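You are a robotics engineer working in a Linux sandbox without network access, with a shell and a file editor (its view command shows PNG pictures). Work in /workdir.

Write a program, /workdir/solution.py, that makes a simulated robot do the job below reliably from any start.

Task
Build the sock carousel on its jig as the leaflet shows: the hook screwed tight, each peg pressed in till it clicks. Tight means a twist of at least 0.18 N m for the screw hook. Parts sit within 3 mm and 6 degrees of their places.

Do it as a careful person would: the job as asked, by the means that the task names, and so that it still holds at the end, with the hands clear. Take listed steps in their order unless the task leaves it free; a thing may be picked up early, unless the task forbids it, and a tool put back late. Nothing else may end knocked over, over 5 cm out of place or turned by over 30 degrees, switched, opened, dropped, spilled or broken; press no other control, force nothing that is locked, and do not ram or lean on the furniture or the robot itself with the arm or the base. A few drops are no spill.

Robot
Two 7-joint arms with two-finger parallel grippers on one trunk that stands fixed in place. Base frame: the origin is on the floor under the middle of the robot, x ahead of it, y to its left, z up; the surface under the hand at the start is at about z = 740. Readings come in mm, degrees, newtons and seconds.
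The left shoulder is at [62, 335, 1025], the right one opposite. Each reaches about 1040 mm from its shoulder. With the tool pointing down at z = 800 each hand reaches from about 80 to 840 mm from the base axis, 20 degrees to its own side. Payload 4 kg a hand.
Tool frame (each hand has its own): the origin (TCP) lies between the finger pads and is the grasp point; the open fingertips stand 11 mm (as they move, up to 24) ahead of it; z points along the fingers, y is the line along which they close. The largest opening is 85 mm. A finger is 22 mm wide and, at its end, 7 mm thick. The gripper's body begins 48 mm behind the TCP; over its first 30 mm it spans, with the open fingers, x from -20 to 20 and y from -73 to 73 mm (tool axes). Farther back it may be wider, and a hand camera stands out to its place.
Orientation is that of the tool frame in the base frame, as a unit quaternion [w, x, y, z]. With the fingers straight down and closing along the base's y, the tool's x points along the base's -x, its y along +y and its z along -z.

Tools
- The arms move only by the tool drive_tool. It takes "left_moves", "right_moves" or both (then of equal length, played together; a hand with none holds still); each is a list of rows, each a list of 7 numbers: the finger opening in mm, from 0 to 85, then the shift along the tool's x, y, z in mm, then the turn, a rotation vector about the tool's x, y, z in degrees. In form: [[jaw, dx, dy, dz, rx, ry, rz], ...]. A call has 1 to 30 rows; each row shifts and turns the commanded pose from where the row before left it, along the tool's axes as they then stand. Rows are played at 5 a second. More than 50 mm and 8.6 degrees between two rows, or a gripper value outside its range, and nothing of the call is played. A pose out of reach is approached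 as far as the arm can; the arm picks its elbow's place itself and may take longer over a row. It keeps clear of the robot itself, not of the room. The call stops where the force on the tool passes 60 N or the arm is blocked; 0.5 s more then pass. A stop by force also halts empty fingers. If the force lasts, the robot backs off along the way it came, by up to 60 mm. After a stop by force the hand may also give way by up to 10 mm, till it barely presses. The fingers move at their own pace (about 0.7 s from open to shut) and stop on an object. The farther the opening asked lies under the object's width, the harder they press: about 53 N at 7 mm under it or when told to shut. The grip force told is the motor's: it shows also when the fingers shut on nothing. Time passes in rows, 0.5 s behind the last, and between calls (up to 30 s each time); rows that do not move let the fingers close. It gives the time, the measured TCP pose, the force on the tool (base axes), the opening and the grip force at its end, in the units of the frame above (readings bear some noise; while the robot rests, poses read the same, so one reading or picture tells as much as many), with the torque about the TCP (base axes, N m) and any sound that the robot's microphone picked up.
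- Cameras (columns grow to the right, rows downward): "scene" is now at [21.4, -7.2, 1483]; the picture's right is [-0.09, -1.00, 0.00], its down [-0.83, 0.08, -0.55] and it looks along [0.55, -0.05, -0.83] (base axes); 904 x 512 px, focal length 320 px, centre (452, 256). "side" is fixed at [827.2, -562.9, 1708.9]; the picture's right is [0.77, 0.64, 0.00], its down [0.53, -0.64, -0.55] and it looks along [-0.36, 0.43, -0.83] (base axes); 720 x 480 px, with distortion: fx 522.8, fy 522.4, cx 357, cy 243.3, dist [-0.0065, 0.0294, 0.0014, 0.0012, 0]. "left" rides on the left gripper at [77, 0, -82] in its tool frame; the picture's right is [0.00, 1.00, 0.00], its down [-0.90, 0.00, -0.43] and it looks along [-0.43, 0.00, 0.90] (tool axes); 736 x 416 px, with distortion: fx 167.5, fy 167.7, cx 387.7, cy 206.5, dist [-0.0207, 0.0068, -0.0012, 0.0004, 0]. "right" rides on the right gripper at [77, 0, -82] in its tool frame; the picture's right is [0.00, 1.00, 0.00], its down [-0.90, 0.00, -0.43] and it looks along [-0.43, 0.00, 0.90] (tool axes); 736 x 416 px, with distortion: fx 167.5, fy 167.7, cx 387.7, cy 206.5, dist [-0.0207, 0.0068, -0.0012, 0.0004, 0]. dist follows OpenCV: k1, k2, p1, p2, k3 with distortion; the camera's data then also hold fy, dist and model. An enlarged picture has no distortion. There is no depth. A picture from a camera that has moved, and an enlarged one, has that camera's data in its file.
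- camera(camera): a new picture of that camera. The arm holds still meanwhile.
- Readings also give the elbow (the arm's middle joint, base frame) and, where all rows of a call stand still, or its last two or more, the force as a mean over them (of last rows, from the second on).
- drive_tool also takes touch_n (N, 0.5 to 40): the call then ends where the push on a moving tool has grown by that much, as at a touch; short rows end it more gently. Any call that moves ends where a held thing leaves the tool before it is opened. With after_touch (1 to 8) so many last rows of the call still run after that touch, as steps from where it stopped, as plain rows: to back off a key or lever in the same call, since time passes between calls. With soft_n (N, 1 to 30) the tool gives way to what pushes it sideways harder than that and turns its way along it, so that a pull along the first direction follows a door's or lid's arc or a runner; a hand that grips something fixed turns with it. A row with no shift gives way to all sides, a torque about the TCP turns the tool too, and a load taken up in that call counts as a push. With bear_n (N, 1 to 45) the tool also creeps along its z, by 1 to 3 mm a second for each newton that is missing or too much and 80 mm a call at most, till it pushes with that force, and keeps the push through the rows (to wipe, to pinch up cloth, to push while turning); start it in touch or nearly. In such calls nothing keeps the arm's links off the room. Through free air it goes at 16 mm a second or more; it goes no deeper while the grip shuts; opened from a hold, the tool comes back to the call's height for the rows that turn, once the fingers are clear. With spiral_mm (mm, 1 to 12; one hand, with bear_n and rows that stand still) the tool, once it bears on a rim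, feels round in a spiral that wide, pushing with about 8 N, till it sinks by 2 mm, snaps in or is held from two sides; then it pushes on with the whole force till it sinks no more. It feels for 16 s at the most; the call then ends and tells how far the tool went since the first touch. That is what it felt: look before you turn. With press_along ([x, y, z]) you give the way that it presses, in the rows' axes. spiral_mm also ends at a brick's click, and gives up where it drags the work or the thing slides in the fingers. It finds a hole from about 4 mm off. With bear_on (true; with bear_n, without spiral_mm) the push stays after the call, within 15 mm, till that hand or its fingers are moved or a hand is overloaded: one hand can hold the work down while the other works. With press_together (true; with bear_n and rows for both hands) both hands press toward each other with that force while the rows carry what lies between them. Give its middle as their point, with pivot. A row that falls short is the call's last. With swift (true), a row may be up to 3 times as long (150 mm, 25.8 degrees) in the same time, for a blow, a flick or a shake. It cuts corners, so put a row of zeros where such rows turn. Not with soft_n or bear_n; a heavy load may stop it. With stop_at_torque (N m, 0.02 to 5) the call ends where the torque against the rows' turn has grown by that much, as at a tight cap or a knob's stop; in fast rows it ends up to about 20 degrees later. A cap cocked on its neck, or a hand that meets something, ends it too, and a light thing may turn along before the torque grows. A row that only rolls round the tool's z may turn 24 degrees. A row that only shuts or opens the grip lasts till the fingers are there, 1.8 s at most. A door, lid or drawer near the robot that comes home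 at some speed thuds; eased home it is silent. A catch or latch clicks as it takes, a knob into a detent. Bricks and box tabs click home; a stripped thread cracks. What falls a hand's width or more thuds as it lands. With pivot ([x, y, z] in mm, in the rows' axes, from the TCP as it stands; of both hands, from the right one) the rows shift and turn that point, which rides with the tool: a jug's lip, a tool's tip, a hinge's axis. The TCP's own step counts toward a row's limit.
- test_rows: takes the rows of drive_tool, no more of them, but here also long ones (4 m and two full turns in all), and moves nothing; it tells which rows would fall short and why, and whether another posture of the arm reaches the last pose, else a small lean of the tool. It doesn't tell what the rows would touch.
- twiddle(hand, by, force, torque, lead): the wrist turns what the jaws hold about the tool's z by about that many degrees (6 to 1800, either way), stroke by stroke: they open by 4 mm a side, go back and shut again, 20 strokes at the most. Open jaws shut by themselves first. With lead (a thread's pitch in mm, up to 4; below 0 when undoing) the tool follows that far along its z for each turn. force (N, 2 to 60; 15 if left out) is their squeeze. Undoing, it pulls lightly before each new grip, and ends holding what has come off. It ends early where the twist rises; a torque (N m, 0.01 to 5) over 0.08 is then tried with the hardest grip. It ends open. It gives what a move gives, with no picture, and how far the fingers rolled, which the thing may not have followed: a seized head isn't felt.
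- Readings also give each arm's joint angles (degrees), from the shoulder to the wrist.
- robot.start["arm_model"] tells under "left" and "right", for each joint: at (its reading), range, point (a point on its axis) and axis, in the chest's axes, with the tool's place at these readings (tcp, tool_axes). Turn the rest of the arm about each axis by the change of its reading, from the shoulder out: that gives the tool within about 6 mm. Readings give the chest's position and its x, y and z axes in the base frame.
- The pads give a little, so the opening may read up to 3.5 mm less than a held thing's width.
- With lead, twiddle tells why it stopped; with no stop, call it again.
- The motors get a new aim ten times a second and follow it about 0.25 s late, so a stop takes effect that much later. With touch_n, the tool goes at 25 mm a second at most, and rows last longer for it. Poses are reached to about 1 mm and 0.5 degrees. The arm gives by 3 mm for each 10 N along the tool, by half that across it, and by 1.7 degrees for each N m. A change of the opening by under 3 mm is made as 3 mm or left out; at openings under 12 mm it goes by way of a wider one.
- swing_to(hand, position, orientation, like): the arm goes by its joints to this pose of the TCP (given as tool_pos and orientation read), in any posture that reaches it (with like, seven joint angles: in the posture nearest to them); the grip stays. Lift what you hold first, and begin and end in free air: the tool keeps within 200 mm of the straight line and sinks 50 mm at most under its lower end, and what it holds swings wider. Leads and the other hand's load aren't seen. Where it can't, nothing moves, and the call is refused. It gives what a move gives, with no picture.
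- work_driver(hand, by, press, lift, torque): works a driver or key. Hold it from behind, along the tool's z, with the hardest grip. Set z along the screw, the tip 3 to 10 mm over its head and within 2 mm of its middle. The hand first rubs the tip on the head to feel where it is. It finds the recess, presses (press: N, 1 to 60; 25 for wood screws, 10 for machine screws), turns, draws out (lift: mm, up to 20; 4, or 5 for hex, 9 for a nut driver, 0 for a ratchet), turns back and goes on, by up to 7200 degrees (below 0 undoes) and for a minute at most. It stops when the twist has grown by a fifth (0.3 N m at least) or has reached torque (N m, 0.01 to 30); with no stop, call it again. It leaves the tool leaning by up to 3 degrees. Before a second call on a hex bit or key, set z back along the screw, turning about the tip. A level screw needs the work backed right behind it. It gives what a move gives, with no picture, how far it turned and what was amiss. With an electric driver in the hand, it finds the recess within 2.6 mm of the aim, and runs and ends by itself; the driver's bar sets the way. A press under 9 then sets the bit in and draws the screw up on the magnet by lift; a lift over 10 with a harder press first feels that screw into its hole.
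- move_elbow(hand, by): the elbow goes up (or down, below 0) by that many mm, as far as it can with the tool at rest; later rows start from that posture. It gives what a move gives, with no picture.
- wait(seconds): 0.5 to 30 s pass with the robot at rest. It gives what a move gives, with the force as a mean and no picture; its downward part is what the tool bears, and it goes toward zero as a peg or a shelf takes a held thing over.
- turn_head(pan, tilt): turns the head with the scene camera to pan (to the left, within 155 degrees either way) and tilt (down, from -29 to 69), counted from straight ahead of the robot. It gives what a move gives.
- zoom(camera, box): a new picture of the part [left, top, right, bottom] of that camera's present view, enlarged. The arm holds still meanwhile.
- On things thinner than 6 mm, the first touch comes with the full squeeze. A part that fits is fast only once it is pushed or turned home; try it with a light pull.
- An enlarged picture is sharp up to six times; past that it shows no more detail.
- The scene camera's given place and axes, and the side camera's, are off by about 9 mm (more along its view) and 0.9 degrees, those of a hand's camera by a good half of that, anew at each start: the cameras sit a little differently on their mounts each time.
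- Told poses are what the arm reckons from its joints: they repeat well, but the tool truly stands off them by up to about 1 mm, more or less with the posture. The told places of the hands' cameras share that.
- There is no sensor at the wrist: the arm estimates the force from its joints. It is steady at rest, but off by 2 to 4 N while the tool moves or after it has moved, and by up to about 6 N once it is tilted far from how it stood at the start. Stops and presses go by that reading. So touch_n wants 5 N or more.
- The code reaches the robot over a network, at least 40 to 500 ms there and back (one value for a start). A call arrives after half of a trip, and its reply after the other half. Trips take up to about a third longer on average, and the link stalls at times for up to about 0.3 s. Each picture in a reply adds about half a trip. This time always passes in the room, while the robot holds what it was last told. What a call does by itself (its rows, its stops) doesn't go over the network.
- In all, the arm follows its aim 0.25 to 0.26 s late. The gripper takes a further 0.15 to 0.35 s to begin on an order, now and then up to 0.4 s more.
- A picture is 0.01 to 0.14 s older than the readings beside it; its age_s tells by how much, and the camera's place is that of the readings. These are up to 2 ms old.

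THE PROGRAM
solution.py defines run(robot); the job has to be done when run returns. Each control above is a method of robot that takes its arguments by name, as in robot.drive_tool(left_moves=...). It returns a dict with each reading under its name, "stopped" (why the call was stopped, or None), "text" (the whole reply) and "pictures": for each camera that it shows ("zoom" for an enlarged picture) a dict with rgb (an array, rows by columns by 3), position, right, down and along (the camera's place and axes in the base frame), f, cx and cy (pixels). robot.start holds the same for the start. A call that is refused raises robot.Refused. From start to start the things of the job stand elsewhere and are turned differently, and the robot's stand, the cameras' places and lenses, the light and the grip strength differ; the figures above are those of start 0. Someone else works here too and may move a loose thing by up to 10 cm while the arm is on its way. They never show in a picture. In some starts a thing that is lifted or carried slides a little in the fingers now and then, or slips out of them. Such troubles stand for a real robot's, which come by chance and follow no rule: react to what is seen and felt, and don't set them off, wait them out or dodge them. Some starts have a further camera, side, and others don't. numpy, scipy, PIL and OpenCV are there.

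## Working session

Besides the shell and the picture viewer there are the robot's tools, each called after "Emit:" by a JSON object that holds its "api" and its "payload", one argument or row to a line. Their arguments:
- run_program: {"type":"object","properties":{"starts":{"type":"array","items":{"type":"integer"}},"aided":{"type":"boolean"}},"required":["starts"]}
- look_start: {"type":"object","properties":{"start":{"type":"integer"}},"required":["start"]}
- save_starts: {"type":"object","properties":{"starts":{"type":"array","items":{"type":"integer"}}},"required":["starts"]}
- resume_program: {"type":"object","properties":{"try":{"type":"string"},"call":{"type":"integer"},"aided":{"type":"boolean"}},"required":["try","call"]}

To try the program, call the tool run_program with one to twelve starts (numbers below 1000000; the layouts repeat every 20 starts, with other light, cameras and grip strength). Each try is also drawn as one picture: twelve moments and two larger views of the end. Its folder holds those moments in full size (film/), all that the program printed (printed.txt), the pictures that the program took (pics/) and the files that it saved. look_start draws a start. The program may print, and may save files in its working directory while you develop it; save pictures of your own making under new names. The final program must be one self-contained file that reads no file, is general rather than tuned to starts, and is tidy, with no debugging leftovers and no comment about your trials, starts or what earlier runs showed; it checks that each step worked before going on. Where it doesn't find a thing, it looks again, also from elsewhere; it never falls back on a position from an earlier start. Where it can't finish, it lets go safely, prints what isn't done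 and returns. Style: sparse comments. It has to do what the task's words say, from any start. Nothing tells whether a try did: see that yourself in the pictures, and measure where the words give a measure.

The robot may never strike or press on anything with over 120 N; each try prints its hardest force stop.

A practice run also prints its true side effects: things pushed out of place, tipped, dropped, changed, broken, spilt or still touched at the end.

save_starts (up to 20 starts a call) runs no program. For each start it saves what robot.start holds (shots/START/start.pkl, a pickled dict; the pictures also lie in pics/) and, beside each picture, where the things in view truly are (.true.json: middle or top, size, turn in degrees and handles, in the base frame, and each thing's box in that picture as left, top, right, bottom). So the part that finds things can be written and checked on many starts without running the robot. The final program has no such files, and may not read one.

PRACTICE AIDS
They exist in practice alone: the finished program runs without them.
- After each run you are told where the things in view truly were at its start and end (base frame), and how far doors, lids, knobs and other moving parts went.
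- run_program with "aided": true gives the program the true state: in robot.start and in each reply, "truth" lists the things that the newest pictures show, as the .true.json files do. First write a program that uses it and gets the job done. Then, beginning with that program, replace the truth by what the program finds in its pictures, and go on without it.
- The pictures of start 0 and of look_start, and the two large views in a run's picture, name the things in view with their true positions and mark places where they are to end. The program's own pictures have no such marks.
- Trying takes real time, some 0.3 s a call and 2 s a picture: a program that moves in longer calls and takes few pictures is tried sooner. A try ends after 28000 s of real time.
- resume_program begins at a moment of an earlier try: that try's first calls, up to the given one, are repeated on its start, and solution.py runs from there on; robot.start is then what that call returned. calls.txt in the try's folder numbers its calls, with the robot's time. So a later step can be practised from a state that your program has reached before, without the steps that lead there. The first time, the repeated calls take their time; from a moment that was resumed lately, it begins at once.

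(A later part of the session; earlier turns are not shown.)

```bash
cd /workdir; cat src/e_hand.py; sed -n 297,458p src/h_job.py
```

```text
# ---------------------------------------------------------------- the hands

WRIST, UPPER_ARM, FOREARM = 310.0, 421.0, 314.0
NEAR, FAR = 275.0, 722.0
PARKED = [-30, 15, -10, 95, 2, 71, -10]
MISSES = 2      # after so many failures to put a part in, it is set down and taken anew


class Mishap(Exception):
    """A step went wrong, perhaps at a spot; a new look and another attempt may mend it."""

    def __init__(self, text, spot=None):
        super().__init__(text)
        self.spot = spot


class Blocked(Mishap):
    """A hand can't get somewhere, but nothing has changed."""


def clicks_in(reply):
    return str(reply.get("heard")).count("snap")


class Hand:
    def __init__(self, robot, side):
        self.robot, self.side = robot, side
        self.sign = 1 if side == "left" else -1
        self.shoulder = np.array([62.0, 335.0 * self.sign, 1025.0])
        self.lens = robot.start["pictures"][side]
        self.reply = robot.start
        self.aim = self.pose
        self.jaw = 85.0
        self.mount = np.eye(4)      # how the camera truly sits
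        self.bias = np.eye(4)       # from the pose that the camera gives to the one that is read
        self.jig = None             # the jig as this hand sees it
        self.part = self.hold = None
        self.clicks = 0
        self.misses = 0             # how often the held part failed to go in
        self.failed = []            # tool poses at which something went wrong
        off = apply(inv(self.pose @ CAMERA), self.lens["position"])
        self.offset = off - np.clip(off, -1.5, 1.5)     # of the camera's told place from the usual one
        self.grey = table_colour(View(self.lens, self).behind(gripper_shape(self.gap, False).moved(self.pose)))

    def read(self, name):
        return self.reply[f"{self.side}_{name}"]

    @property
    def pose(self):
        w, x, y, z = self.read("orientation")
        T = shift(*self.read("tool_pos"))
        T[:3, :3] = Rotation.from_quat([x, y, z, w]).as_matrix()
        return T

    @property
    def gap(self):
        return round(self.read("finger_gap"))

    @property
    def force(self):
        return np.array(self.read("force"))

    def posture(self, T):
        """The wrist's distance from the shoulder, its bend and its roll, with the elbow up."""
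        x, y, z = T[:3, :3].T
        way = T[:3, 3] - WRIST * z - self.shoulder
        reach, (c, s) = np.linalg.norm(way), way[:2] / np.hypot(*way[:2])
        pitch = np.arcsin(way[2] / reach) - np.arccos(np.clip(
            (reach ** 2 + FOREARM ** 2 - UPPER_ARM ** 2) / (2 * reach * FOREARM), -1, 1))
        bend = np.arccos(np.clip(z @ [c * np.cos(pitch), s * np.cos(pitch), np.sin(pitch)], -1, 1))
        ahead = np.array([c, s, -0.6])
        return reach, np.degrees(bend), np.degrees(np.arctan2(ahead @ y, ahead @ x))

    def strain(self, T):
        reach, bend, roll = self.posture(T)
        if not (NEAR < reach < FAR and bend < 112 and abs(roll) < 168):
            return np.inf
        return (2 * ramp(reach, 670, FAR) ** 2 + 2 * ramp(-reach, -350, -NEAR) + ramp(bend, 95, 112)
                + ramp(abs(roll), 110, 168))

    def doubt(self, T):
        return 2.5 * sum(distance < 25 and angle < 12 for distance, angle in (apart(T, U) for U in self.failed))

    def within_reach(self, T):
        way = T[:3, 3] - WRIST * T[:3, 2] - self.shoulder
        reach = np.linalg.norm(way)
        if reach > FAR:
            return shift(*way[:2] * (np.sqrt(FAR ** 2 - way[2] ** 2) / np.hypot(*way[:2]) - 1)) @ T
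        return shift(*way * max(NEAR / reach - 1, 0)) @ T

    def rows(self, poses, step=48.0, spin=8.4):
        """Rows through the poses and the aim after each; rounding is carried into the next row."""
        rows, aims, last = [], [self.aim], self.aim
        for goal in poses:
            way, swing = goal[:3, 3] - last[:3, 3], rotvec(inv(last) @ goal)
            n = int(max(1, np.ceil(np.linalg.norm(way) / step), np.ceil(np.linalg.norm(swing) / spin)))
            for part in np.arange(1, n + 1) / n:
                move = inv(aims[-1]) @ shift(*way * part) @ last @ turn(*swing * part)
                row = np.r_[move[:3, 3].round(1), rotvec(move).round(2)]
                rows.append([self.jaw, *row.tolist()])
                aims.append(aims[-1] @ nudge(row))
            last = goal
        return rows, aims

    def can(self, poses):
        rows, _ = self.rows(poses[::-(len(poses) // 28 + 1)][::-1], 1000, 170)
        return "would fall short" not in self.robot.test_rows(**{f"{self.side}_moves": rows})["text"]

    def drive(self, rows, **options):
        self.reply = self.robot.drive_tool(**{f"{self.side}_moves": rows}, **options)
        self.clicks += clicks_in(self.reply)
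        return self.reply

    def swing(self, T, joints):
        x, y, z, w = Rotation.from_matrix(T[:3, :3]).as_quat().tolist()
        self.reply = self.robot.swing_to(hand=self.side, position=T[:3, 3].tolist(), orientation=[w, x, y, z],
                                         like=joints)
        self.aim = self.pose

    def go(self, *poses, step=48.0, spin=8.4, **options):
        """Moves through the poses; False where it was stopped or fell short."""
        rows, aims = self.rows(poses, step, spin)
        for part in np.array_split(np.arange(len(rows)), -(-len(rows) // 30)):
            reply = self.drive([rows[k] for k in part], **options)
            first, self.aim = aims[part[0]], aims[part[-1] + 1]
            if reply["stopped"] or "out of reach" in reply["text"]:
                if "row's line" in str(reply["stopped"]) and len(poses) == 1:
                    way = unit(self.aim[:3, 3] - first[:3, 3])
                    self.aim = shift(*way * (way @ (self.pose - self.aim)[:3, 3])) @ self.aim
                else:
                    self.aim = self.pose
                self.check_hold()
                return False
        self.check_hold()
        return True

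    def rise(self, height, step=15.0):
        return self.go(shift(z=height) @ self.aim, step=step)

    def settle(self, T):
        """Comes to the pose more closely than a single move does."""
        self.go(T @ inv(self.pose) @ self.aim, step=4)
        for gain in (0.5, 1, 1, 1):
            miss = (T - self.pose)[:2, 3]
            if np.hypot(*miss) < 0.35:
                break
            aim = shift(*gain * miss) @ self.aim
            self.go(shift(0, 3, 4) @ aim, shift(z=2) @ aim, aim, step=1.7)

    def pause(self):
        self.drive([[self.jaw, 0, 0, 0, 0, 0, 0]] * 2)

    def grip(self, jaw):
        self.jaw = float(jaw)
        self.drive([[self.jaw, 0, 0, 0, 0, 0, 0]])

    def check_hold(self):
        if self.part and (self.gap < self.hold.width - 4 or "left the tool" in str(self.reply["stopped"])):
            name = self.part.kind.name
            self.grip(0)
            self.hold.width, self.misses = self.gap, MISSES
            if self.gap < 3:
                self.part = None
            raise Mishap(f"the {name} has slipped in or out of the {self.side} hand")

    def release(self, jaw):
        self.part = None
        self.grip(jaw)

    @property
    def load(self):
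        """The held part in the tool's frame."""
        return self.part.kind.shape.moved(inv(self.hold.pose)) if self.part else Shape()

    def look(self, points, border=8.0):
        """An enlarged picture that takes in the points, with a border in mm."""
        size = np.array(self.lens["rgb"].shape[1::-1])
        q = apply(inv(self.pose @ CAMERA @ self.mount), points)
        scale = self.lens["f"] / np.maximum(q[:, 2:], 20)
        pixels = scale * q[:, :2] + [self.lens["cx"], self.lens["cy"]]
        low, high = (pixels - scale * border).min(0), (pixels + scale * border).max(0)
        return self.zoom((low + high) / 2, ((high - low) / size).max())

    def zoom(self, middle, share):
        size = np.array(self.lens["rgb"].shape[1::-1])
        half = size / 2 * np.clip(share, 1 / 6, 0.9)
        middle = np.clip(middle, half, size - half)
        box = np.round(np.r_[middle - half, middle + half]).astype(int).tolist()
        view = View(self.robot.zoom(camera=self.side, box=box)["pictures"]["zoom"], self)
        view.mask.add(gripper_shape(self.gap, False), view.tool).add(self.load, view.tool, False)
        self.bias = inv(view.tool) @ self.pose
        return view


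        else:
            lie, spot = None, shift(*part.middle)
            shape = kind.shape.moved(inv(spot) @ before)
            score, T = max((match(views, shape, spot @ shift(x, y), (10, 10, 1.5, 0, 0, 10), (8, 6, *FINE))
                            for x, y in ((0, 0), *product((4, -4), (4, -4)))), key=lambda entry: entry[0])
            pose = T @ inv(spot) @ before
        if score < SURE or not coloured(views, kind, pose):
            raise Mishap(f"the {kind.name} isn't where it was", part.middle)
        part.pose, part.lie = pose, lie
        return max(apart(before, pose))

    def grasp(self, plan):
        """Grips the part that plan() names, planning anew if it lies otherwise than thought."""
        for _ in range(4):
            part, take = plan()
            if take is None:
                break
            hand, grip = take.hand, take.grip
            hand.jaw = take.jaw
            self.approach(take)
            if self.sight(hand, part, part.kind.lies) > 8:
                continue
            tool = part.pose @ grip.pose @ hand.bias
            hand.go(shift(z=HOVER - 8) @ tool)
            hand.go(tool, step=8, touch_n=8)
            if (hand.pose - tool)[2, 3] > 3:
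                hand.failed.append(tool)
                raise Mishap(f"the fingers met something on the way to the {part.kind.name}", part.middle)
            if self.sight(hand, part, [part.lie]) > 6:
                raise Mishap(f"the {part.kind.name} has moved")
            hand.grip(0)
            if abs(hand.gap - grip.width) > 4:
                hand.release(take.jaw)
                hand.failed.append(tool)
                raise Mishap(f"the fingers didn't shut squarely on the {part.kind.name}", part.middle)
            self.loose.remove(part)
            hand.part, hand.hold, hand.misses = part, Grip(grip.pose, grip.width), 0
            return hand
        raise Mishap(f"the {part.kind.name} can't be gripped", part.middle)

    def fetch(self, plan):
        hand = self.grasp(plan)
        kind = hand.part.kind
        if not hand.rise(max(HOVER, kind.entry + 25)):
            hand.release(min(hand.gap + 14, 85))
            raise Mishap(f"the {kind.name} didn't come up")
        self.check_held(hand)
        return hand

    def check_held(self, hand):
        """Measures how the part sits in the fingers; a long slide is believed less than a short one."""
        def worth(fitted):
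            explained, of = view.explained(held, fitted[0])
            return fitted[1] * np.sqrt(explained / (of + 1e-6)) - sum(apart(fitted[0], view.tool)) / 250

        held, spread = hand.load, (1.5, 0.7, 4, 1, 4, 2)
        view = hand.look(apply(hand.pose, held.cloud), 14).keyed(hand.part.kind.colour)
        view.mask = gripper_shape(hand.gap, False).moved(view.tool)
        T, share = fit([view], held, view.tool, spread)
        if share < 0.68:
            slides = product((0, -5, 5), (0,), (0, 5, -5), (0,), (0, -10, 10), (0,))
            fits = [fit([view], held, view.tool @ nudge(v), spread) for v in slides]
            T, share = max([(T, share)] + [fitted for fitted in fits if fitted[1] > 0.6], key=worth)
        if share > SURE:
            hand.hold.pose = hand.hold.pose @ inv(T) @ view.tool

    def set_down(self, hand):
        """Lays the held part on a free spot of the table, within reach of both hands if there is one."""
        part, room = hand.part, self.room(hand)
        spots = hand.jig[:3, 3] + [(x, y, 0) for x in range(-85, 230, 45) for y in range(-585, 586, 45)]
        lowest = max(hand.load.cloud[:, 2].max(), finger_reach(hand.gap) + 2)
        ways = [(lie.pose, lie, 0) for lie in part.kind.lies if lie.yaws]
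        ways.append((downward(0, 0, lowest) @ inv(hand.hold.pose), None, 14))
        if part.stray:
            under = apply(part.pose, part.kind.shape.cloud)[:, 2].min()
            ways.append((shift(*-part.middle[:2], 1 - under) @ part.pose, None, 2))
        options = []
        for (pose, lie, more), yaw in product(ways, range(0, 360, 30)):
            cells = np.unique(np.round(apply(turn(z=yaw) @ pose, part.kind.shape.cloud) / 15) * (15, 15, 0), axis=0)
            free = room.clearance(np.vstack(spots[:, None] + cells + (0, 0, 8)), 95).reshape(len(spots), -1).min(1)
            free[spots[:, 0] + cells[:, 0].min() < hand.jig[0, 3] - 130] = 0    # too near the table's edge
            for spot, width in zip(spots[free > 35], free[free > 35]):
                stance = Stance(hand, shift(*spot) @ turn(z=yaw) @ pose, hand.hold, room, steepest=70)
                far = max(np.hypot(*(h.shoulder - spot)[:2]) for h in self.hands)
                cost = stance.strain + more + 4 * ramp(far, 600, 850) - width / 30
                options.append((cost, lambda s=stance: s.squeeze, (stance, lie)))
        found, _ = cheapest(options)
        if found is None:
            raise GiveUp(f"there is no room to set the {part.kind.name} down")
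        stance, part.lie = found
        self.approach(stance)
        hand.go(shift(z=-3) @ stance.tool @ hand.bias, step=4, touch_n=6)
        hand.release(stance.jaw)
        part.pose, part.stray = stance.pose, not part.lie
        self.loose.append(part)
        hand.rise(HOVER)
        if not part.lie:
            raise Mishap(f"the {part.kind.name} may have tipped over")

    def extract(self, part, hand, grip):
        """Takes a part that is hemmed in out into the open."""
        tool, jaw = part.pose @ grip.pose, round(grip.width + 9)
        outside = tool @ shift(z=-SLANT)
        hand.failed.append(tool)
        hand.jaw = jaw
        if not self.travel(hand, outside, tool):
            raise Mishap(f"the {hand.side} hand can't get at the {part.kind.name} that way")
        hand.go(tool, step=5, touch_n=8)
        if apart(hand.pose, tool)[0] < 5:
            hand.grip(0)
        if not hand.go(outside, step=5, touch_n=12):
            hand.grip(jaw)
            hand.go(outside, step=5, touch_n=12)
        if hand.jaw or hand.gap < 4:
            raise Mishap(f"the {part.kind.name} didn't come out")
        self.loose.remove(part)
        hand.part, hand.hold, hand.misses = part, Grip(grip.pose, hand.gap), MISSES
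        self.set_down(hand)

    def make_way(self):
        """Moves parts that are hemmed in, and those that the carousel's arms would hem in."""
        for part in self.loose:
            if (part.stray or part.lie) and not easiest(self.takes(part)):
                if found := way_in(self.hands, part, self.room(self.hands[0], part)):
                    self.extract(part, *found)
                    raise Mishap(f"the {part.kind.name} may have shifted in the fingers")
                if part.lie:
                    raise Mishap(f"the {part.kind.name} seems to lie against something", part.middle)
        arms = Shape()
        for seat in self.seats:
            if seat.kind.shape is ARM and not seat.filled:
                arms.add(ARM, self.jig @ seat.place, False)
        for part in [part for part in self.loose if part.lie and arms.solids]:
            if not easiest(self.takes(part, arms)) and easiest(self.takes(part)):
                self.set_down(self.fetch(lambda: (part, easiest(self.takes(part)))))

    def pass_on(self, giver, seat):
        """Gives the part to the other hand, in a grip that suits the seat. False where there is none."""
        taker, part = self.other(giver), giver.part
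        plan, _ = self.best_pass(part.kind, giver, giver.hold, self.seat_stances(taker, seat, seat.kind.grips))
        if plan is None:
            return False
        grip, (opening, jaw), pose = plan
        for hand, tool, back in ((giver, pose @ giver.hold.pose, 0), (taker, pose @ grip.pose, BACK)):
            if not self.travel(hand, tool @ shift(z=-back), tool @ shift(z=back - BACK), alone=hand is giver):
                hand.failed.append(tool)
                raise Blocked(f"the hands can't meet to pass the {part.kind.name}")
            taker.jaw = jaw
        self.check_held(giver)
        pose = giver.pose @ inv(giver.bias) @ inv(giver.hold.pose)
        view = taker.look(apply(pose, part.kind.shape.cloud)).behind(gripper_shape(giver.gap).moved(giver.pose))
        pose, share = fit([view.keyed(part.kind.colour)], part.kind.shape, pose, (3, 3, 3, 2, 2, 2), (8, 6, *FINE))
        tool = pose @ grip.pose @ taker.bias
        if share < 0.35:
            taker.failed.append(tool)
            raise Blocked(f"the {taker.side} camera doesn't show the {part.kind.name} clearly")
        near = taker.go(tool @ shift(z=10 - BACK)) and taker.go(tool, step=6, touch_n=8)
        if near:
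            taker.grip(0)
        if not near or abs(taker.gap - grip.width) > 4:
            taker.release(jaw)
            taker.failed.append(tool)
```

```bash
cd /workdir; cat work/mk.sh work/dbg2.py; echo ------; cat work/dbg4.py; echo -----; cat src/y_run.py; ls runs | tail -70 | tr '\n' ' '
```

```text
#!/bin/bash
cd /workdir; cat src/[a-y]_*.py "$@" > solution.py; python -c "compile(open('solution.py').read(),'s','exec')"; wc -l solution.py


# ======== development only
import pickle, time, traceback, os
np.set_printoptions(precision=2, suppress=True, linewidth=200)
VIEWS, FITS, STUDIES, TRUTH, JOB, LAST, REL, STATES = [], [], [], [], [], {}, {}, {}
def ps(T): return f"{T[:3,3]} rv{rotvec(T)}"
def dump(): pickle.dump(dict(views=VIEWS, fits=FITS, truth=TRUTH, states=STATES, studies=STUDIES), open('log2.pkl', 'wb'))
NCALL = [0]; SABOTAGE = False
_out = open('trace.txt', 'w'); _print = print
def print(*a):
    _print(*a, file=_out, flush=True)
    if not str(a[0]).startswith((' ', '[')): _print(f'[{NCALL[0]}]', *a)
NAMES = {'hub': 'carousel hub', 'arm': 'carousel arm', 'cover': 'hub cover', 'hook': 'screw hook', 'red peg': 'red', 'yellow peg': 'yellow'}
def _kn(k): return next(n for n in KINDS if KINDS[n] is k)
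def _sh(s): return (s.solids, s.corners)
def _wrap():
    global fit, stray_pose, traces, sits
    z0, d0, f0, s0, tr0, si0 = Hand.zoom, Hand.drive, fit, stray_pose, traces, sits
    def zoom(self, middle, share):
        v = z0(self, middle, share); v.n = len(VIEWS)
        VIEWS.append(dict(png=cv2.imencode('.jpg', v.rgb, [1, 97])[1], f=v.f, centre=v.centre, told=v.told, pose=v.pose, solids=v.mask.solids, corners=v.mask.corners, side=self.side, grey=self.grey, gap=self.gap, call=NCALL[0], truth=LAST.get('truth')))
        return v
    def drive(self, rows, **o):
        r = d0(self, rows, **o)
        st = str(r['stopped'])
        if r['stopped'] or r.get('heard') or 'out of reach' in r['text']:
            st = 'touch' if 'changed by as much' in st else 'torque' if 'torque grew' in st else st[:150]
            print(f"      [{NCALL[0]}] t{r['t']} {self.side} {self.pose[:3,3]} F{self.read('force')} gap {self.gap} heard {r.get('heard')} {'OUT OF REACH' if 'out of reach' in r['text'] else ''} {st}")
        return r
    def fit2(views, shape, T, spread=FLAT, reaches=FINE):
        T2, s = f0(views, shape, T, spread, reaches)
        who = [f.name for f in traceback.extract_stack()[-7:-1]]
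        v = views[0]
        if not {'lying', 'refine', 'stray_pose'} & set(who):
            p, _ = v.visible(shape, T2)
            who = [w for w in who if w not in ('match', 'best_lie', 'sits', 'sits2', '<listcomp>', '<genexpr>')][-1]
            FITS.append(dict(view=v.n, who=who, T0=T, T=T2, share=s, px=v.project(apply(T2, p)).astype(np.float32)))
            e = sum(w.explained(shape, T2) for w in views)
            print(f"    v{v.n} {who} {ps(inv(T) @ T2)} {s:.2f} x {e[0] / (e[1] + 1e-6):.2f}")
        return T2, s
    def stray(views, kind, spot, alike):
        t = time.time(); r = s0(views, kind, spot, alike)
        STUDIES.append(dict(what='stray', views=[(v.n, _sh(v.mask)) for v in views], kind=_kn(kind), spot=spot, alike=_sh(alike), r=r))
        tru = [(x['centre'], x['tilt']) for v in views for x in VIEWS[v.n]['truth'] or [] if x['name'].startswith(NAMES[kind.name])]
        tru = min(tru, key=lambda x: np.linalg.norm(spot - x[0]), default=None)
        print(f"  study#{len(STUDIES) - 1} {kind.name} v{views[0].n}.. spot {spot.round()} score {r[0]:.2f}", r[1] is not None and f"mid {apply(r[1], (kind.shape.cloud.min(0) + kind.shape.cloud.max(0)) / 2)} tilt {tilt(r[1]):.0f}", 'true', tru, f'{time.time() - t:.0f}s')
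        return r
    def traces2(views, colour, alike):
        r = tr0(views, colour, alike)
        STUDIES.append(dict(what='traces', views=[(v.n, _sh(v.mask)) for v in views], colour=colour, alike=_sh(alike), r=r))
        print(f"  traces#{len(STUDIES) - 1} {colour}", [x.round().tolist() for x in r])
        return r
    Hand.zoom, Hand.drive, fit, stray_pose, traces = zoom, drive, fit2, stray, traces2
    def traced(cls, name, after=None):
        f = getattr(cls, name)
        def g(self, *a, **k):
            tag = ' '.join(x.side if isinstance(x, Hand) else x.kind.name + (f'#{self.seats.index(x)}' if isinstance(x, Seat) else '') if hasattr(x, 'kind') else '' for x in a)
            print(f"[{NCALL[0]}] t{LAST.get('t')} {name} {tag}")
            r = f(self, *a, **k)
            if after: after(self, r, *a)
            return r
        setattr(cls, name, g)
    traced(Bench, 'survey', lambda j, r: print('   ', [(p.kind.name, *p.pose[:3, 3].round().astype(int).tolist(), round(tilt(p.pose))) for p in j.loose if p.lie or tilt(p.pose) > 5 or p.kind.shape is not PEG], ''.join(p.kind.name[0] for p in j.loose if p.kind.shape is PEG), 'missing', [k.name for k in j.missing()]))
    traced(Bench, 'review', lambda j, r: print('   ', ''.join('.fD'[s.filled + s.done] for s in j.seats)))
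    traced(Bench, 'calibrate', lambda j, r, h: print('   mount', ps(h.mount), 'jig', ps(inv(j.jig) @ h.jig)))
    traced(Carrier, 'grasp', lambda j, h, *a: print('    pick', h.side, h.part.kind.name, h.pose[:3, 3], 'gap', h.read('finger_gap'), 'lean', round(tilt(h.pose @ FLIP)), 'posture', np.round(h.posture(h.pose))))
    traced(Builder, 'insert', lambda j, r, h, *a: print('    miss', (h.pose - r @ h.hold.pose @ h.bias)[:3, 3], 'F', h.force, 'posture', np.round(h.posture(h.pose))))
    for n in ('pass_on', 'set_down', 'extract'): traced(Carrier, n)
    traced(Builder, 'screw'); traced(Builder, 'press')
    sw = Hand.swing
    def swing(self, T, j):
        a = self.read('joint angles'); sw(self, T, j); print('  swing', self.side, a, '->', self.read('joint angles'), self.reply['stopped'])
    Hand.swing = swing
    t0 = Builder.twist
    def twist(self, hand, angle, *a, **k):
        r = t0(self, hand, angle, *a, **k)
        if angle > 0: print(f"      twist {angle:.0f} {hand.pose[:3,3]} F{hand.force} Tz {hand.read('torque')[2]} j7 {hand.read('joint angles')[6]} gap {hand.read('finger_gap')} elbow {hand.read('elbow')}")
        if LAST.get('truth') and (angle in (-78, 3.8, 40) or angle == 4 and hand.read('torque')[2] > .3):
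            tr = self.robot._r.zoom(camera=hand.side, box=[0, 0, 736, 416])['truth']
            print(f"      YAW after {angle}", [(x['name'][-3:], int(x['yaw'] % 90 - 45)) for x in tr if x['centre'][2] > 820 and x['name'][-3:] in ('hub', 'arm')])
        return r
    Builder.twist = twist
_wrap()
def tpose(r, side):
    w, x, y, z = r[side + '_orientation']; T = shift(*r[side + '_tool_pos']); T[:3, :3] = Rotation.from_quat([x, y, z, w]).as_matrix(); return T
def watch(r, name):
    TRUTH.append(dict(call=NCALL[0], t=r.get('t'), left=tpose(r, 'left'), right=tpose(r, 'right'), gaps=(r['left_finger_gap'], r['right_finger_gap']), truth=r['truth']))
    for h in JOB[0].hands:
        if not h.part: REL.pop(h.side, None); continue
        T = tpose(r, h.side)
        c = [t for t in r['truth'] if t['name'].startswith(NAMES[h.part.kind.name])]
        if not c: continue
        e = apply(T @ inv(h.hold.pose), (h.part.kind.shape.cloud.min(0) + h.part.kind.shape.cloud.max(0)) / 2)
        t = min(c, key=lambda t: np.linalg.norm(e - t['centre'])); q = apply(inv(T), t['centre'])
        if h.side in REL and np.linalg.norm(q - REL[h.side]) > 2.2: print(f"      TRUTH [{NCALL[0]}] {h.side} {t['name']} in hand {REL[h.side]} -> {q} at {t['centre']} tilt {t['tilt']} gap {r[h.side + '_finger_gap']}"); REL[h.side] = q
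        REL.setdefault(h.side, q)
def _pp(p): return p and (_kn(p.kind), p.pose, p.kind.lies.index(p.lie) if p.lie else None, p.stray)
def state(j):
    return pickle.loads(pickle.dumps(dict(jig=j.jig, rest=j.rest, leaflet=j.leaflet, seats=[(s.filled, s.done, s.place) for s in j.seats], loose=[_pp(p) for p in j.loose], doubted=j.doubted,
        hands=[dict(mount=h.mount, bias=h.bias, jig=h.jig, jaw=h.jaw, part=_pp(h.part), hold=h.part and (h.hold.pose, h.hold.width), lens={k: h.lens[k] for k in ('f', 'cx', 'cy')}) for h in j.hands])))
for _n in ('advance', 'withdraw'):
    def _w(f):
        def g(self, *a): STATES[NCALL[0]] = state(self); return f(self, *a)
        return g
    setattr(Builder, _n, _w(getattr(Builder, _n)))
_init = Bench.__init__
def _i(self, robot): _init(self, robot); JOB.append(self)
Bench.__init__ = _i
KNOWN = [1692.5, 1672.7, 1613.5, 1613.6, 1659.7, 1679.1, 1718.5, 1693.1, 1664.7, 1680.0, 1660.8, 1686.6, 1713.0, 1671.3, 1698.2, 1660.8, 1642.6, 1395.3, 1478.7, 1563.4]
SAB = dict(on=False, left=0, part=None, rows=None)
def sabotage(k):
    """test drops: the fingers are opened on the way"""
    h = JOB[0].holder()
    if not SAB['on'] or not h or f'{h.side}_moves' not in k: return
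    rng = SAB['rng']
    if SAB['part'] is not h.part:
        SAB['part'], SAB['rows'] = h.part, None
        SAB['near'] = None
        if SAB['left'] and rng.random() < SAB_P[h.part.kind.name]:
            if rng.random() < SAB_NEAR: SAB['near'] = rng.uniform(120, 230)
            else: SAB['rows'] = int(rng.integers(*SAB_ROWS)) + 3 * (h.part.kind.shape is PEG)
    rows = k[f'{h.side}_moves'] = [list(r) for r in k[f'{h.side}_moves']]
    if SAB['near'] and 'touch_n' not in k and h.pose[2, 3] > 0:
        T = h.aim
        for i, r in enumerate(rows):
            T = T @ nudge(r[1:])
            if np.linalg.norm((T - JOB[0].jig)[:2, 3]) < SAB['near'] and np.linalg.norm((T - h.aim)[:2, 3]) > 20: SAB['rows'], SAB['near'] = i, None; break
    if SAB['rows'] is None: return
    if 'touch_n' in k: SAB['rows'] = None; return
    if SAB['rows'] < len(rows):
        for r in rows[SAB['rows']:]: r[0] = min(85, h.hold.width + 25)
        print(f'SABOTAGE {h.part.kind.name} row {SAB["rows"]}/{len(rows)} from {h.pose[:3, 3]}'); SAB['rows'] = None; SAB['left'] -= 1
        h.jaw = rows[-1][0]; SAB['fell'] = h
    else: SAB['rows'] -= len(rows)
_ch = Hand.check_hold
def _check(self):
    if SAB.get('fell') is self:
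        SAB['fell'] = None; self.grip(0)
    _ch(self)
Hand.check_hold = _check
SAB_P = {'hub': .15, 'arm': .05, 'cover': .25, 'hook': .25, 'red peg': .3, 'yellow peg': .4}; SAB_ROWS = (0, 6); SAB_NEAR = .8
class Spy:
    def __init__(self, robot): self._r = robot; self.start = robot.start; self.Refused = robot.Refused
    def __getattr__(self, name):
        f = getattr(self._r, name)
        def g(**k):
            NCALL[0] += 1
            if name == 'drive_tool' and JOB: sabotage(k)
            r = f(**k)
            LAST.update({x: r[x] for x in ('t', 'truth') if x in r})
            if 'truth' in r and 'left_tool_pos' in r and JOB: watch(r, name)
            if name == 'test_rows' and 'would fall short' in r['text']: print('      TEST', r['text'][:260].replace('\n', ' '))
            return r
        return g
_run = run
def run(robot):
    t = time.time()
    sig = round(float(np.sum(robot.start['pictures']['left']['position'])), 1)
    if SABOTAGE and sig not in KNOWN: SAB.update(on=True, left=3, rng=np.random.default_rng(int(sig * 10)))
    try: _run(Spy(robot))
    finally: dump(); print(f'real {time.time() - t:.0f}s robot {LAST.get("t")} calls {NCALL[0]} views {len(VIEWS)}')
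------

# ======== experiment only
_log = open('cycles.txt', 'w')
def _note(*a): print(*a, file=_log, flush=True)
def _state(hand): return f"{hand.pose[:3,3].round(1).tolist()} F{hand.force.tolist()} T{hand.read('torque')} gap {hand.read('finger_gap')} grip {hand.read('grasp_force')} heard {hand.reply.get('heard')}"
def _tighten(self, hand):
    self.regrip(hand, -115)
    self.twist(hand, -78)
    home = hand.aim
    tally = {}
    for cycle in range(20):
        v = cycle % 4
        if cycle:
            back = wrap(heading(inv(hand.aim) @ home))
            self.twist(hand, back)
            part = hand.part
            hand.release(25); hand.go(home, step=4); hand.grip(0); hand.part = part
        self.twist(hand, 3.8); hand.pause()
        slack, unloaded = hand.read("torque")[2], hand.force
        hand.go(hand.aim @ shift(z=10), step=3)
        depth = 10 * PUSH / np.clip(hand.force[2] - unloaded[2], 13, PUSH)
        ok = hand.go(hand.aim @ shift(z=depth - 10), step=3) and self.twist(hand, 40)
        _note('cycle', cycle, 'variant', v, 'slack', slack, _state(hand))
        res = 'loose'
        for k in range(18 if ok else 0):
            if v == 0: ok = self.twist(hand, 4)
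            elif v == 1: ok = hand.go(hand.aim @ turn(z=4), spin=1.01)
            elif v == 2: ok = hand.go(shift(*np.clip((hand.force - unloaded)[:2] / 8, -0.7, 0.7)) @ hand.aim @ turn(z=4))
            else: ok = self.twist(hand, 8)
            if not ok: break
            hand.pause()
            _note('   ', _state(hand), hand.reply['stopped'] or '')
            if hand.read("torque")[2] - slack > TIGHT:
                res = 'tight'; self.twist(hand, -3); break
        if not ok:
            res = 'STOP'; _note('   STOP', _state(hand), hand.reply['stopped'])
        else: hand.rise(depth, 6)
        tally.setdefault(v, []).append(res[0])
    print({v: ''.join(r) for v, r in tally.items()})
    raise GiveUp('test over')
Builder.tighten = _tighten
-----
def run(robot):
    job = Builder(robot)
    try:
        job.build()
        print("The carousel is built.")
    except GiveUp as reason:
        print(f"Stopped: {reason}. Not done:", ", ".join(seat.kind.name for seat in job.seats if not seat.done))
    job.finish()
047_start250 047_start269 047_start273 047_start283 047_start298 048_start219 049_start219 050_start219 051_start219 052_start11 052_start12 052_start16 052_start18 052_start21 052_start210 052_start219 052_start23 052_start234 052_start298 052_start5 052_start7 053_start18 053_start219 053_start302 053_start305 053_start308 053_start311 053_start317 053_start319 053_start338 053_start358 054_start311 054_start314 054_start320 054_start338 055_start311 055_start314 055_start338 056_start1000 056_start1001 056_start1002 056_start1003 056_start1004 056_start1005 056_start1006 056_start1007 056_start1008 056_start1009 056_start1010 056_start1011 057_start1003 057_start1007 057_start219 057_start234 057_start298 057_start302 057_start305 057_start317 058_start1012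 058_start1013 058_start1014 058_start1015 058_start1016 058_start1017 058_start1018 058_start1019 058_start1020 058_start1021 058_start1022 058_start1023 
```

```bash
cd /workdir; for f in runs/*/trace.txt; do awk -v f=$f '/ insert .*hook/{on=1; s=""; n=0} on&&/touch/{s=s" | "$0; n++} on&&/miss/{print f, "n="n, $0; if(n>1) print "      ", s; on=0} on&&/Trying/{print f, "FAILED", $0, s; on=0}' $f; done | sed 's/  */ /g' | cut -c1-420 | tail -120
```

```text
runs/027_start0/trace.txt n=0 miss [-0.06 -0.39 9.53] F [ 0.9 -1.3 0.6] posture [571. 64. 118.] j [66.6, -101.6] elbow [237.9, 136.8, 1352.8]
runs/031_start1/trace.txt n=0 miss [0.04 0.2 9.44] F [-0.7 -0.5 0.8] posture [531. 61. 130.] j [62.1, -115.1] elbow [178.1, 133.8, 1377.9]
runs/031_start2/trace.txt n=0 miss [-0.18 -0.49 9.4 ] F [ 0.5 -1.9 0.8] posture [531. 60. 118.] j [60.2, -117.2] elbow [195.2, 159.8, 1385.2]
runs/031_start3/trace.txt n=0 miss [ 0.55 -0.53 8.83] F [-0.9 -2. 1.6] posture [499. 58. 125.] j [59.7, -106.7] elbow [165.9, 148.9, 1389.9]
runs/031_start5/trace.txt n=0 miss [-0.45 0.31 7.19] F [-1.5 1.3 2.9] posture [612. 71. 128.] j [72.8, 113.4] elbow [285.0, -134.0, 1321.9]
runs/031_start6/trace.txt n=0 miss [ 0.13 0.21 10.79] F [ 0.1 -1.3 0.1] posture [630. 73. 125.] j [74.8, 138.3] elbow [249.0, -92.0, 1316.1]
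runs/031_start7/trace.txt n=0 miss [-0.02 0.19 9.17] F [ 1.1 -0.3 0.2] posture [572. 65. 131.] j [66.6, 118.4] elbow [265.0, -167.0, 1354.0]
runs/031_start8/trace.txt n=0 miss [ 0.41 -0.33 10.18] F [-2.7 0.4 2.2] posture [528. 60. 130.] j [60.8, -119.4] elbow [186.1, 150.9, 1383.9]
runs/032_start10/trace.txt n=1 miss [ 0.17 -0.47 9.72] F [-1.2 -0.8 0.6] posture [572. 65. 131.]
runs/032_start12/trace.txt n=1 miss [0.71 0.32 9.74] F [0.5 0. 1.8] posture [641. 76. 132.]
runs/032_start13/trace.txt n=1 miss [-0.1 0.16 9.28] F [ 0.6 -0.4 -1.2] posture [593. 67. 130.]
runs/032_start15/trace.txt n=1 miss [-0.07 -0.08 9.25] F [-0.1 1.2 1.7] posture [528. 60. 123.]
runs/032_start4/trace.txt n=1 miss [-0.11 -0.2 8.66] F [-0.4 0.6 -0.4] posture [530. 60. 130.]
runs/032_start7/trace.txt n=1 miss [-0.13 0.86 9.26] F [ 0.7 -0.2 1.6] posture [575. 66. 131.]
runs/032_start9/trace.txt n=1 miss [-0.4 0.44 9. ] F [ 1.5 -1.3 2.1] posture [532. 60. 121.]
runs/033_start0/trace.txt n=1 miss [ 0.11 0.09 10.22] F [ 1.6 -0.2 -0.6] posture [573. 65. 118.]
runs/033_start11/trace.txt n=1 miss [-0.37 -0.14 10.31] F [-1.6 -1.3 0.3] posture [564. 64. 126.]
runs/033_start14/trace.txt n=1 miss [-0.52 0.23 10.5 ] F [ 0.5 -0.4 0.3] posture [571. 64. 117.]
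runs/033_start16/trace.txt n=1 miss [-0.09 0.32 8.88] F [ 2.6 -0.4 1.2] posture [571. 64. 117.]
runs/033_start17/trace.txt n=1 miss [-0.27 0.06 8.73] F [ 0.2 -0.3 2.8] posture [498. 58. 119.]
runs/033_start18/trace.txt n=1 miss [ 0.32 0.52 13.3 ] F [ 0.1 1.4 -1.3] posture [636. 74. 128.]
runs/033_start19/trace.txt n=1 miss [-0.33 0.04 10.29] F [-0.4 1. 0.3] posture [561. 63. 125.]
runs/033_start21/trace.txt n=1 miss [-0.38 -0.4 13.35] F [0.3 0.9 2.3] posture [527. 60. 129.]
runs/033_start22/trace.txt n=1 miss [0.22 0.46 8.72] F [-0.2 1.4 -0.7] posture [531. 60. 117.]
runs/033_start23/trace.txt n=1 miss [-0.98 -0.55 11.49] F [-2.6 0.7 -0.4] posture [498. 57. 125.]
runs/033_start32/trace.txt n=1 miss [0.37 0.23 8.67] F [ 1.2 -0.2 1. ] posture [635. 74. 131.]
runs/033_start5/trace.txt n=1 miss [0.5 0.11 9.21] F [-0.7 -0.9 0.7] posture [611. 70. 128.]
runs/034_start16/trace.txt n=1 miss [-0.33 0.24 12.72] F [1.6 0.2 1.4] posture [573. 65. 118.]
runs/034_start19/trace.txt n=1 miss [ 0.28 0.1 13.88] F [-0.3 -0.1 1.7] posture [565. 64. 126.]
runs/034_start21/trace.txt n=1 miss [ 0.47 -0.27 9.66] F [0.7 0. 1.9] posture [526. 60. 129.]
runs/034_start23/trace.txt n=1 miss [ 0.2 -0.02 9.01] F [0.8 0.4 2.4] posture [559. 63. 117.]
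runs/034_start32/trace.txt n=1 miss [0.54 0.49 9.87] F [0.2 0.2 4.3] posture [637. 74. 132.]
runs/034_start40/trace.txt n=1 miss [-0.76 0.52 9.62] F [ 0.5 -1.1 -0.8] posture [571. 65. 118.]
runs/034_start42/trace.txt n=1 miss [ 0.33 -0.68 13.54] F [-0.2 0.1 1.2] posture [534. 61. 118.]
runs/034_start42/trace.txt FAILED Trying again: the place for the hook doesn't look as it should. 
runs/034_start42/trace.txt FAILED Trying again: the place for the hook doesn't look as it should. 
runs/034_start42/trace.txt FAILED Trying again: the place for the hook doesn't look as it should. 
runs/034_start42/trace.txt FAILED Trying again: the place for the hook doesn't look as it should. 
runs/034_start42/trace.txt FAILED Trying again: the place for the hook doesn't look as it should. 
runs/034_start42/trace.txt FAILED Trying again: the place for the hook doesn't look as it should. 
runs/034_start42/trace.txt FAILED Trying again: the place for the hook doesn't look as it should. 
runs/034_start42/trace.txt FAILED Trying again: the place for the hook doesn't look as it should. 
runs/034_start42/trace.txt FAILED Trying again: the place for the hook doesn't look as it should. 
runs/034_start42/trace.txt FAILED Trying again: the place for the hook doesn't look as it should. 
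runs/034_start44/trace.txt n=1 miss [ 0.35 -0.16 9.91] F [-0.5 0.8 2.1] posture [528. 60. 129.]
runs/034_start46/trace.txt n=1 miss [0. 0.04 8.67] F [-2.7 -0.6 1.3] posture [616. 68. 121.]
runs/034_start48/trace.txt FAILED Trying again: the hook has slipped in or out of the left hand. 
runs/034_start48/trace.txt FAILED Trying again: the hook has slipped in or out of the left hand. 
runs/034_start49/trace.txt n=1 miss [ 0.63 -0.09 9.23] F [-0.4 -1.8 2.9] posture [531. 60. 121.]
runs/035_start47/trace.txt n=1 miss [1.08 0.17 8.42] F [ 2.5 -0.8 0.1] posture [571. 65. 129.]
runs/039_start100/trace.txt n=5 miss [-0.07 -1.95 7.65] F [-0.6 0.9 1.6] posture [573. 65. 119.]
 | [230] t338.9 left [513.3 51.4 921.4] F[0.5, 0.5, 0.5] gap 6 heard None touch | [236] t344.6 left [512.9 51.2 921.5] F[-1.3, 0.1, 2.5] gap 6 heard None touch | [242] t350.5 left [514.4 50.2 921.2] F[-0.2, 0.3, 1.4] gap 6 heard None touch | [249] t358.6 left [511.6 50.5 921.3] F[0.1, 0.6, 1.4] gap 6 heard None touch | [256] t366.9 left [513.2 48.2 917.5] F[-0.6, 0.9, 1.6] gap 6 heard None touch
runs/039_start102/trace.txt n=1 miss [-0.83 -0.33 7.34] F [-1.4 -1.9 -0.2] posture [533. 61. 119.]
runs/039_start103/trace.txt n=1 miss [-0.13 -0.99 7.79] F [-0.5 -2.7 1. ] posture [494. 56. 124.]
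runs/039_start104/trace.txt n=2 miss [-0.2 -0.33 7.87] F [-0.6 1.2 2.7] posture [523. 59. 128.]
 | [329] t529.4 left [413.2 0.8 922.2] F[-0.4, 1.9, 1.5] gap 6 heard None touch | [339] t546.8 left [412.5 0.1 918. ] F[-0.6, 1.2, 2.7] gap 6 heard None touch
runs/039_start105/trace.txt FAILED Trying again: the hook doesn't go in. | [282] t433.4 right [363.5 152. 922.7] F[-1.4, 1.1, -2.2] gap 6 heard None touch | [288] t439.5 right [363.3 150.8 922.6] F[-0.7, 0.4, -0.5] gap 6 heard None touch | [295] t448.1 right [363.7 148.7 922.8] F[-1.4, 0.9, 0.6] gap 6 heard None touch | [302] t456.7 right [363.6 152.2 922.8] F[-1.2, 0.2, -0.9] gap 6 heard None touch | [309] t465.2 ri
runs/039_start105/trace.txt n=1 miss [-0.13 0.68 11.73] F [-0.8 -0.3 -0.3] posture [613. 71. 147.]
runs/039_start106/trace.txt n=6 miss [ 2.26 -0.88 7.53] F [0.4 0.3 0.8] posture [627. 72. 125.]
 | [234] t390.2 right [511.3 51.9 923.5] F[0.2, 0.5, 1.1] gap 7 heard None touch | [244] t408.3 right [511. 52.1 923.6] F[-0.1, 0.7, 0.8] gap 7 heard None touch | [251] t418.8 right [511.4 50. 923.7] F[0.0, 0.8, -0.8] gap 7 heard None touch | [259] t431.6 right [511.6 53.2 923.7] F[0.2, 0.4, 1.4] gap 7 heard None touch | [265] t439.3 right [509.2 52. 923.8] F[-0.5, -0.2, 0.4] gap 7 heard None touch | [274] t455.0 rig
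runs/039_start107/trace.txt n=6 miss [1.87 0.37 7.54] F [0.2 0.2 1.1] posture [571. 65. 130.]
 | [288] t571.1 right [362.3 99.4 922.7] F[-0.9, 0.7, 2.2] gap 6 heard None touch | [298] t590.7 right [362.5 99.1 922.7] F[-0.5, 2.2, 2.7] gap 6 heard None touch | [304] t599.3 right [362.7 97. 922.6] F[-0.7, -0.1, 1.6] gap 6 heard None touch | [314] t618.9 right [362.4 100.4 922.6] F[-0.9, 1.8, 3.2] gap 6 heard None touch | [322] t633.0 right [360.5 98.8 922.6] F[0.4, -0.7, 3.5] gap 6 heard None touch | [332] t653.
runs/039_start108/trace.txt n=1 miss [ 0.03 -0.23 7.72] F [-0.2 -0.8 3.1] posture [528. 60. 129.]
runs/039_start110/trace.txt n=2 miss [ 1.03 -0.12 7.09] F [-0.3 -0.1 1.3] posture [567. 64. 130.]
 | [292] t443.3 right [362.7 100.5 922.5] F[-1.2, -0.4, 1.8] gap 6 heard None touch | [300] t454.9 right [363.9 99.9 918.4] F[-0.3, -0.1, 1.3] gap 6 heard None touch
runs/039_start111/trace.txt n=1 miss [-0.03 -0.14 8.33] F [ 0.8 -0.2 0.9] posture [562. 64. 125.]
runs/047_start101/trace.txt n=1 miss [ 0.11 -0.78 7.05] F [-2.7 -0.8 2.8] posture [531. 61. 131.]
runs/047_start109/trace.txt n=1 miss [-0.23 0.31 8.01] F [0.9 1.2 0.6] posture [533. 60. 121.]
runs/047_start219/trace.txt n=3 miss [-0.26 -1.92 7.71] F [1.6 1.4 1.2] posture [560. 63. 125.]
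 | [240] t406.8 left [463.2 0.7 921.5] F[0.6, 2.6, 0.2] gap 6 heard None touch | [247] t417.3 left [462.5 1.4 921.4] F[1.2, 2.0, 0.9] gap 6 heard None touch | [254] t428.6 left [462.6 -0.9 917.2] F[1.6, 1.4, 1.2] gap 6 heard None touch
runs/047_start221/trace.txt n=1 miss [-0.27 -0.83 6.76] F [1.9 0.2 0.7] posture [525. 59. 129.]
runs/047_start234/trace.txt n=3 miss [-0.25 -1.48 7.58] F [-0.2 1. 0.9] posture [568. 63. 116.]
 | [225] t382.4 left [513.1 51.6 919.9] F[1.0, -0.3, -0.2] gap 7 heard None touch | [231] t390.2 left [513.3 51.5 919.8] F[-2.3, -0.9, 0.8] gap 7 heard None touch | [237] t398.4 left [512.6 49.8 915.2] F[-0.2, 1.0, 0.9] gap 7 heard None touch
runs/047_start240/trace.txt n=1 miss [ 0.03 -0.55 7.35] F [ 1.6 -0.4 -0.4] posture [572. 65. 117.]
runs/047_start250/trace.txt n=1 miss [ 1.41 -0.12 8.23] F [ 4.6 -0.8 0.5] posture [565. 63. 130.]
runs/047_start269/trace.txt n=1 miss [ 0.07 -0.91 8.3 ] F [ 0.9 -0.4 1.2] posture [533. 60. 121.]
runs/047_start273/trace.txt n=1 miss [-0.03 -0.99 7.29] F [-1.5 -0.1 3.1] posture [591. 67. 129.]
runs/047_start283/trace.txt n=3 miss [-0.09 -2.4 8.22] F [0.1 1.5 2.1] posture [499. 57. 125.]
 | [230] t410.1 left [412.6 50.9 923.1] F[-1.0, 1.4, 0.3] gap 6 heard None touch | [236] t418.6 left [413.5 50.9 922.8] F[0.4, 1.3, 1.5] gap 6 heard None touch | [242] t427.1 left [413.1 48.3 919. ] F[0.1, 1.5, 2.1] gap 6 heard None touch
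runs/047_start298/trace.txt n=1 miss [ 0.11 -1.01 7.64] F [ 0.1 -1.5 0.1] posture [629. 72. 128.]
runs/052_start11/trace.txt n=1 miss [-0.53 -1.13 7.04] F [-1.1 -2.6 1. ] posture [559. 63. 125.]
runs/052_start12/trace.txt n=1 miss [0.58 0.16 7.91] F [ 1.6 -0.2 0.6] posture [637. 74. 131.]
runs/052_start16/trace.txt n=2 miss [0.71 0.09 7.84] F [ 1.7 -1.5 1. ] posture [571. 64. 117.]
 | [223] t306.8 left [513. 49.7 920. ] F[4.1, -2.1, 0.4] gap 7 heard None touch | [230] t315.6 left [512.9 48.3 915.7] F[1.7, -1.5, 1.0] gap 7 heard None touch
runs/052_start18/trace.txt n=1 miss [-0.5 -0.52 7.33] F [ 0.6 1.6 -2.7] posture [633. 73. 128.]
runs/052_start21/trace.txt n=1 miss [ 0.77 -0.66 6.9 ] F [-0.2 -1.1 1.3] posture [526. 59. 128.]
runs/052_start210/trace.txt n=1 miss [ 0.61 -0.29 7.67] F [3.7 1.4 1.3] posture [566. 64. 130.]
runs/052_start219/trace.txt n=1 miss [ 0.43 -0.41 8.19] F [0.3 2. 0. ] posture [561. 63. 125.]
runs/052_start23/trace.txt n=3 miss [ 0.18 -1.68 7.4 ] F [-1.7 -0.1 2.5] posture [495. 56. 125.]
 | [270] t460.5 left [411.4 50.4 920.5] F[-1.9, 0.8, 2.8] gap 7 heard None touch | [278] t473.8 left [411.8 48.8 919.7] F[-1.8, -0.7, 0.6] gap 7 heard None touch | [284] t482.4 left [411.4 48.4 916.4] F[-1.7, -0.1, 2.5] gap 7 heard None touch
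runs/052_start234/trace.txt n=1 miss [0.46 0.72 7.57] F [ 0. -0.2 0.2] posture [569. 64. 117.]
runs/052_start298/trace.txt n=1 miss [ 0.82 -0.72 7.86] F [-0.5 -2.2 -0.3] posture [648. 78. 131.]
runs/052_start5/trace.txt n=4 miss [1.86 0.64 6.5 ] F [-2.2 0.5 1.9] posture [608. 69. 126.]
 | [218] t319.3 right [362. 151.3 922.9] F[-1.5, 0.2, 1.6] gap 7 heard None touch | [225] t328.0 right [361.8 151.2 922.8] F[-0.5, 1.9, 1.5] gap 7 heard None touch | [234] t341.6 right [360.2 150.9 922.9] F[-0.9, -0.2, 2.2] gap 7 heard None touch | [241] t350.8 right [363.9 151.1 918.6] F[-2.2, 0.5, 1.9] gap 7 heard None touch
runs/052_start7/trace.txt n=2 miss [ 0.58 -0.55 7.87] F [ 0.7 -1.6 -0.3] posture [573. 66. 131.]
 | [234] t360.4 right [362. 101. 922.9] F[0.8, 0.5, 0.3] gap 6 heard None touch | [240] t367.3 right [365. 100.7 919. ] F[0.7, -1.6, -0.3] gap 6 heard None touch
runs/053_start18/trace.txt n=1 miss [-0.47 -0.76 7.91] F [ 0.9 -0.2 -1.4] posture [630. 72. 128.]
runs/053_start219/trace.txt n=1 miss [ 0.53 -0.72 7.14] F [ 0.2 0.1 -0.1] posture [561. 63. 125.]
runs/053_start302/trace.txt n=2 miss [-0.43 -1.01 7.3 ] F [ 0.4 -1.8 0.8] posture [534. 61. 118.]
 | [283] t420.1 left [364.2 -50.7 922.5] F[-1.1, -0.2, -0.2] gap 6 heard None touch | [290] t428.9 left [362.9 -52. 918.4] F[0.4, -1.8, 0.8] gap 6 heard None touch
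runs/053_start305/trace.txt n=1 miss [1.09 0.84 9.14] F [0.4 0.4 2. ] posture [614. 71. 128.]
runs/053_start308/trace.txt n=1 miss [0.48 0.03 7.51] F [-0.9 -0.5 -1.2] posture [525. 59. 128.]
runs/053_start311/trace.txt n=1 miss [-0.1 -0.7 7.84] F [ 1.3 -1.3 0.7] posture [561. 63. 125.]
runs/053_start317/trace.txt n=4 miss [1.67 0.09 7.1 ] F [2. 1.1 2. ] posture [490. 55. 114.]
 | [286] t442.9 right [361.6 0.5 924. ] F[1.0, -0.1, 0.1] gap 6 heard None touch | [293] t451.6 right [361.4 -0.3 924.2] F[0.8, -0.2, 1.3] gap 6 heard None touch | [303] t467.2 right [359.4 0.5 923.8] F[0.1, 1.7, 1.8] gap 6 heard None touch | [309] t473.7 right [363.5 -0.2 919.5] F[2.0, 1.1, 2.0] gap 6 heard None touch
runs/053_start319/trace.txt n=1 miss [0.24 0.39 8.06] F [-0.4 0.4 1.6] posture [562. 64. 125.]
runs/053_start338/trace.txt n=1 miss [-0.08 -0.35 7.37] F [ 0.2 -0.9 1.5] posture [633. 73. 128.]
runs/053_start358/trace.txt n=1 miss [-0.06 -0.72 7.74] F [-0.9 -1.1 -0.8] posture [631. 72. 128.]
runs/055_start311/trace.txt n=3 miss [-0.66 -2.59 6.63] F [ 1.5 -0.4 0.6] posture [566. 64. 126.]
 | [337] t542.5 left [464.8 0.9 918.1] F[0.8, 0.5, 1.1] gap 7 heard None touch | [343] t549.3 left [464.8 0.2 918.1] F[0.8, 0.0, 1.5] gap 7 heard None touch | [353] t566.3 left [464.2 -3.3 914.2] F[1.5, -0.4, 0.6] gap 7 heard None touch
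```

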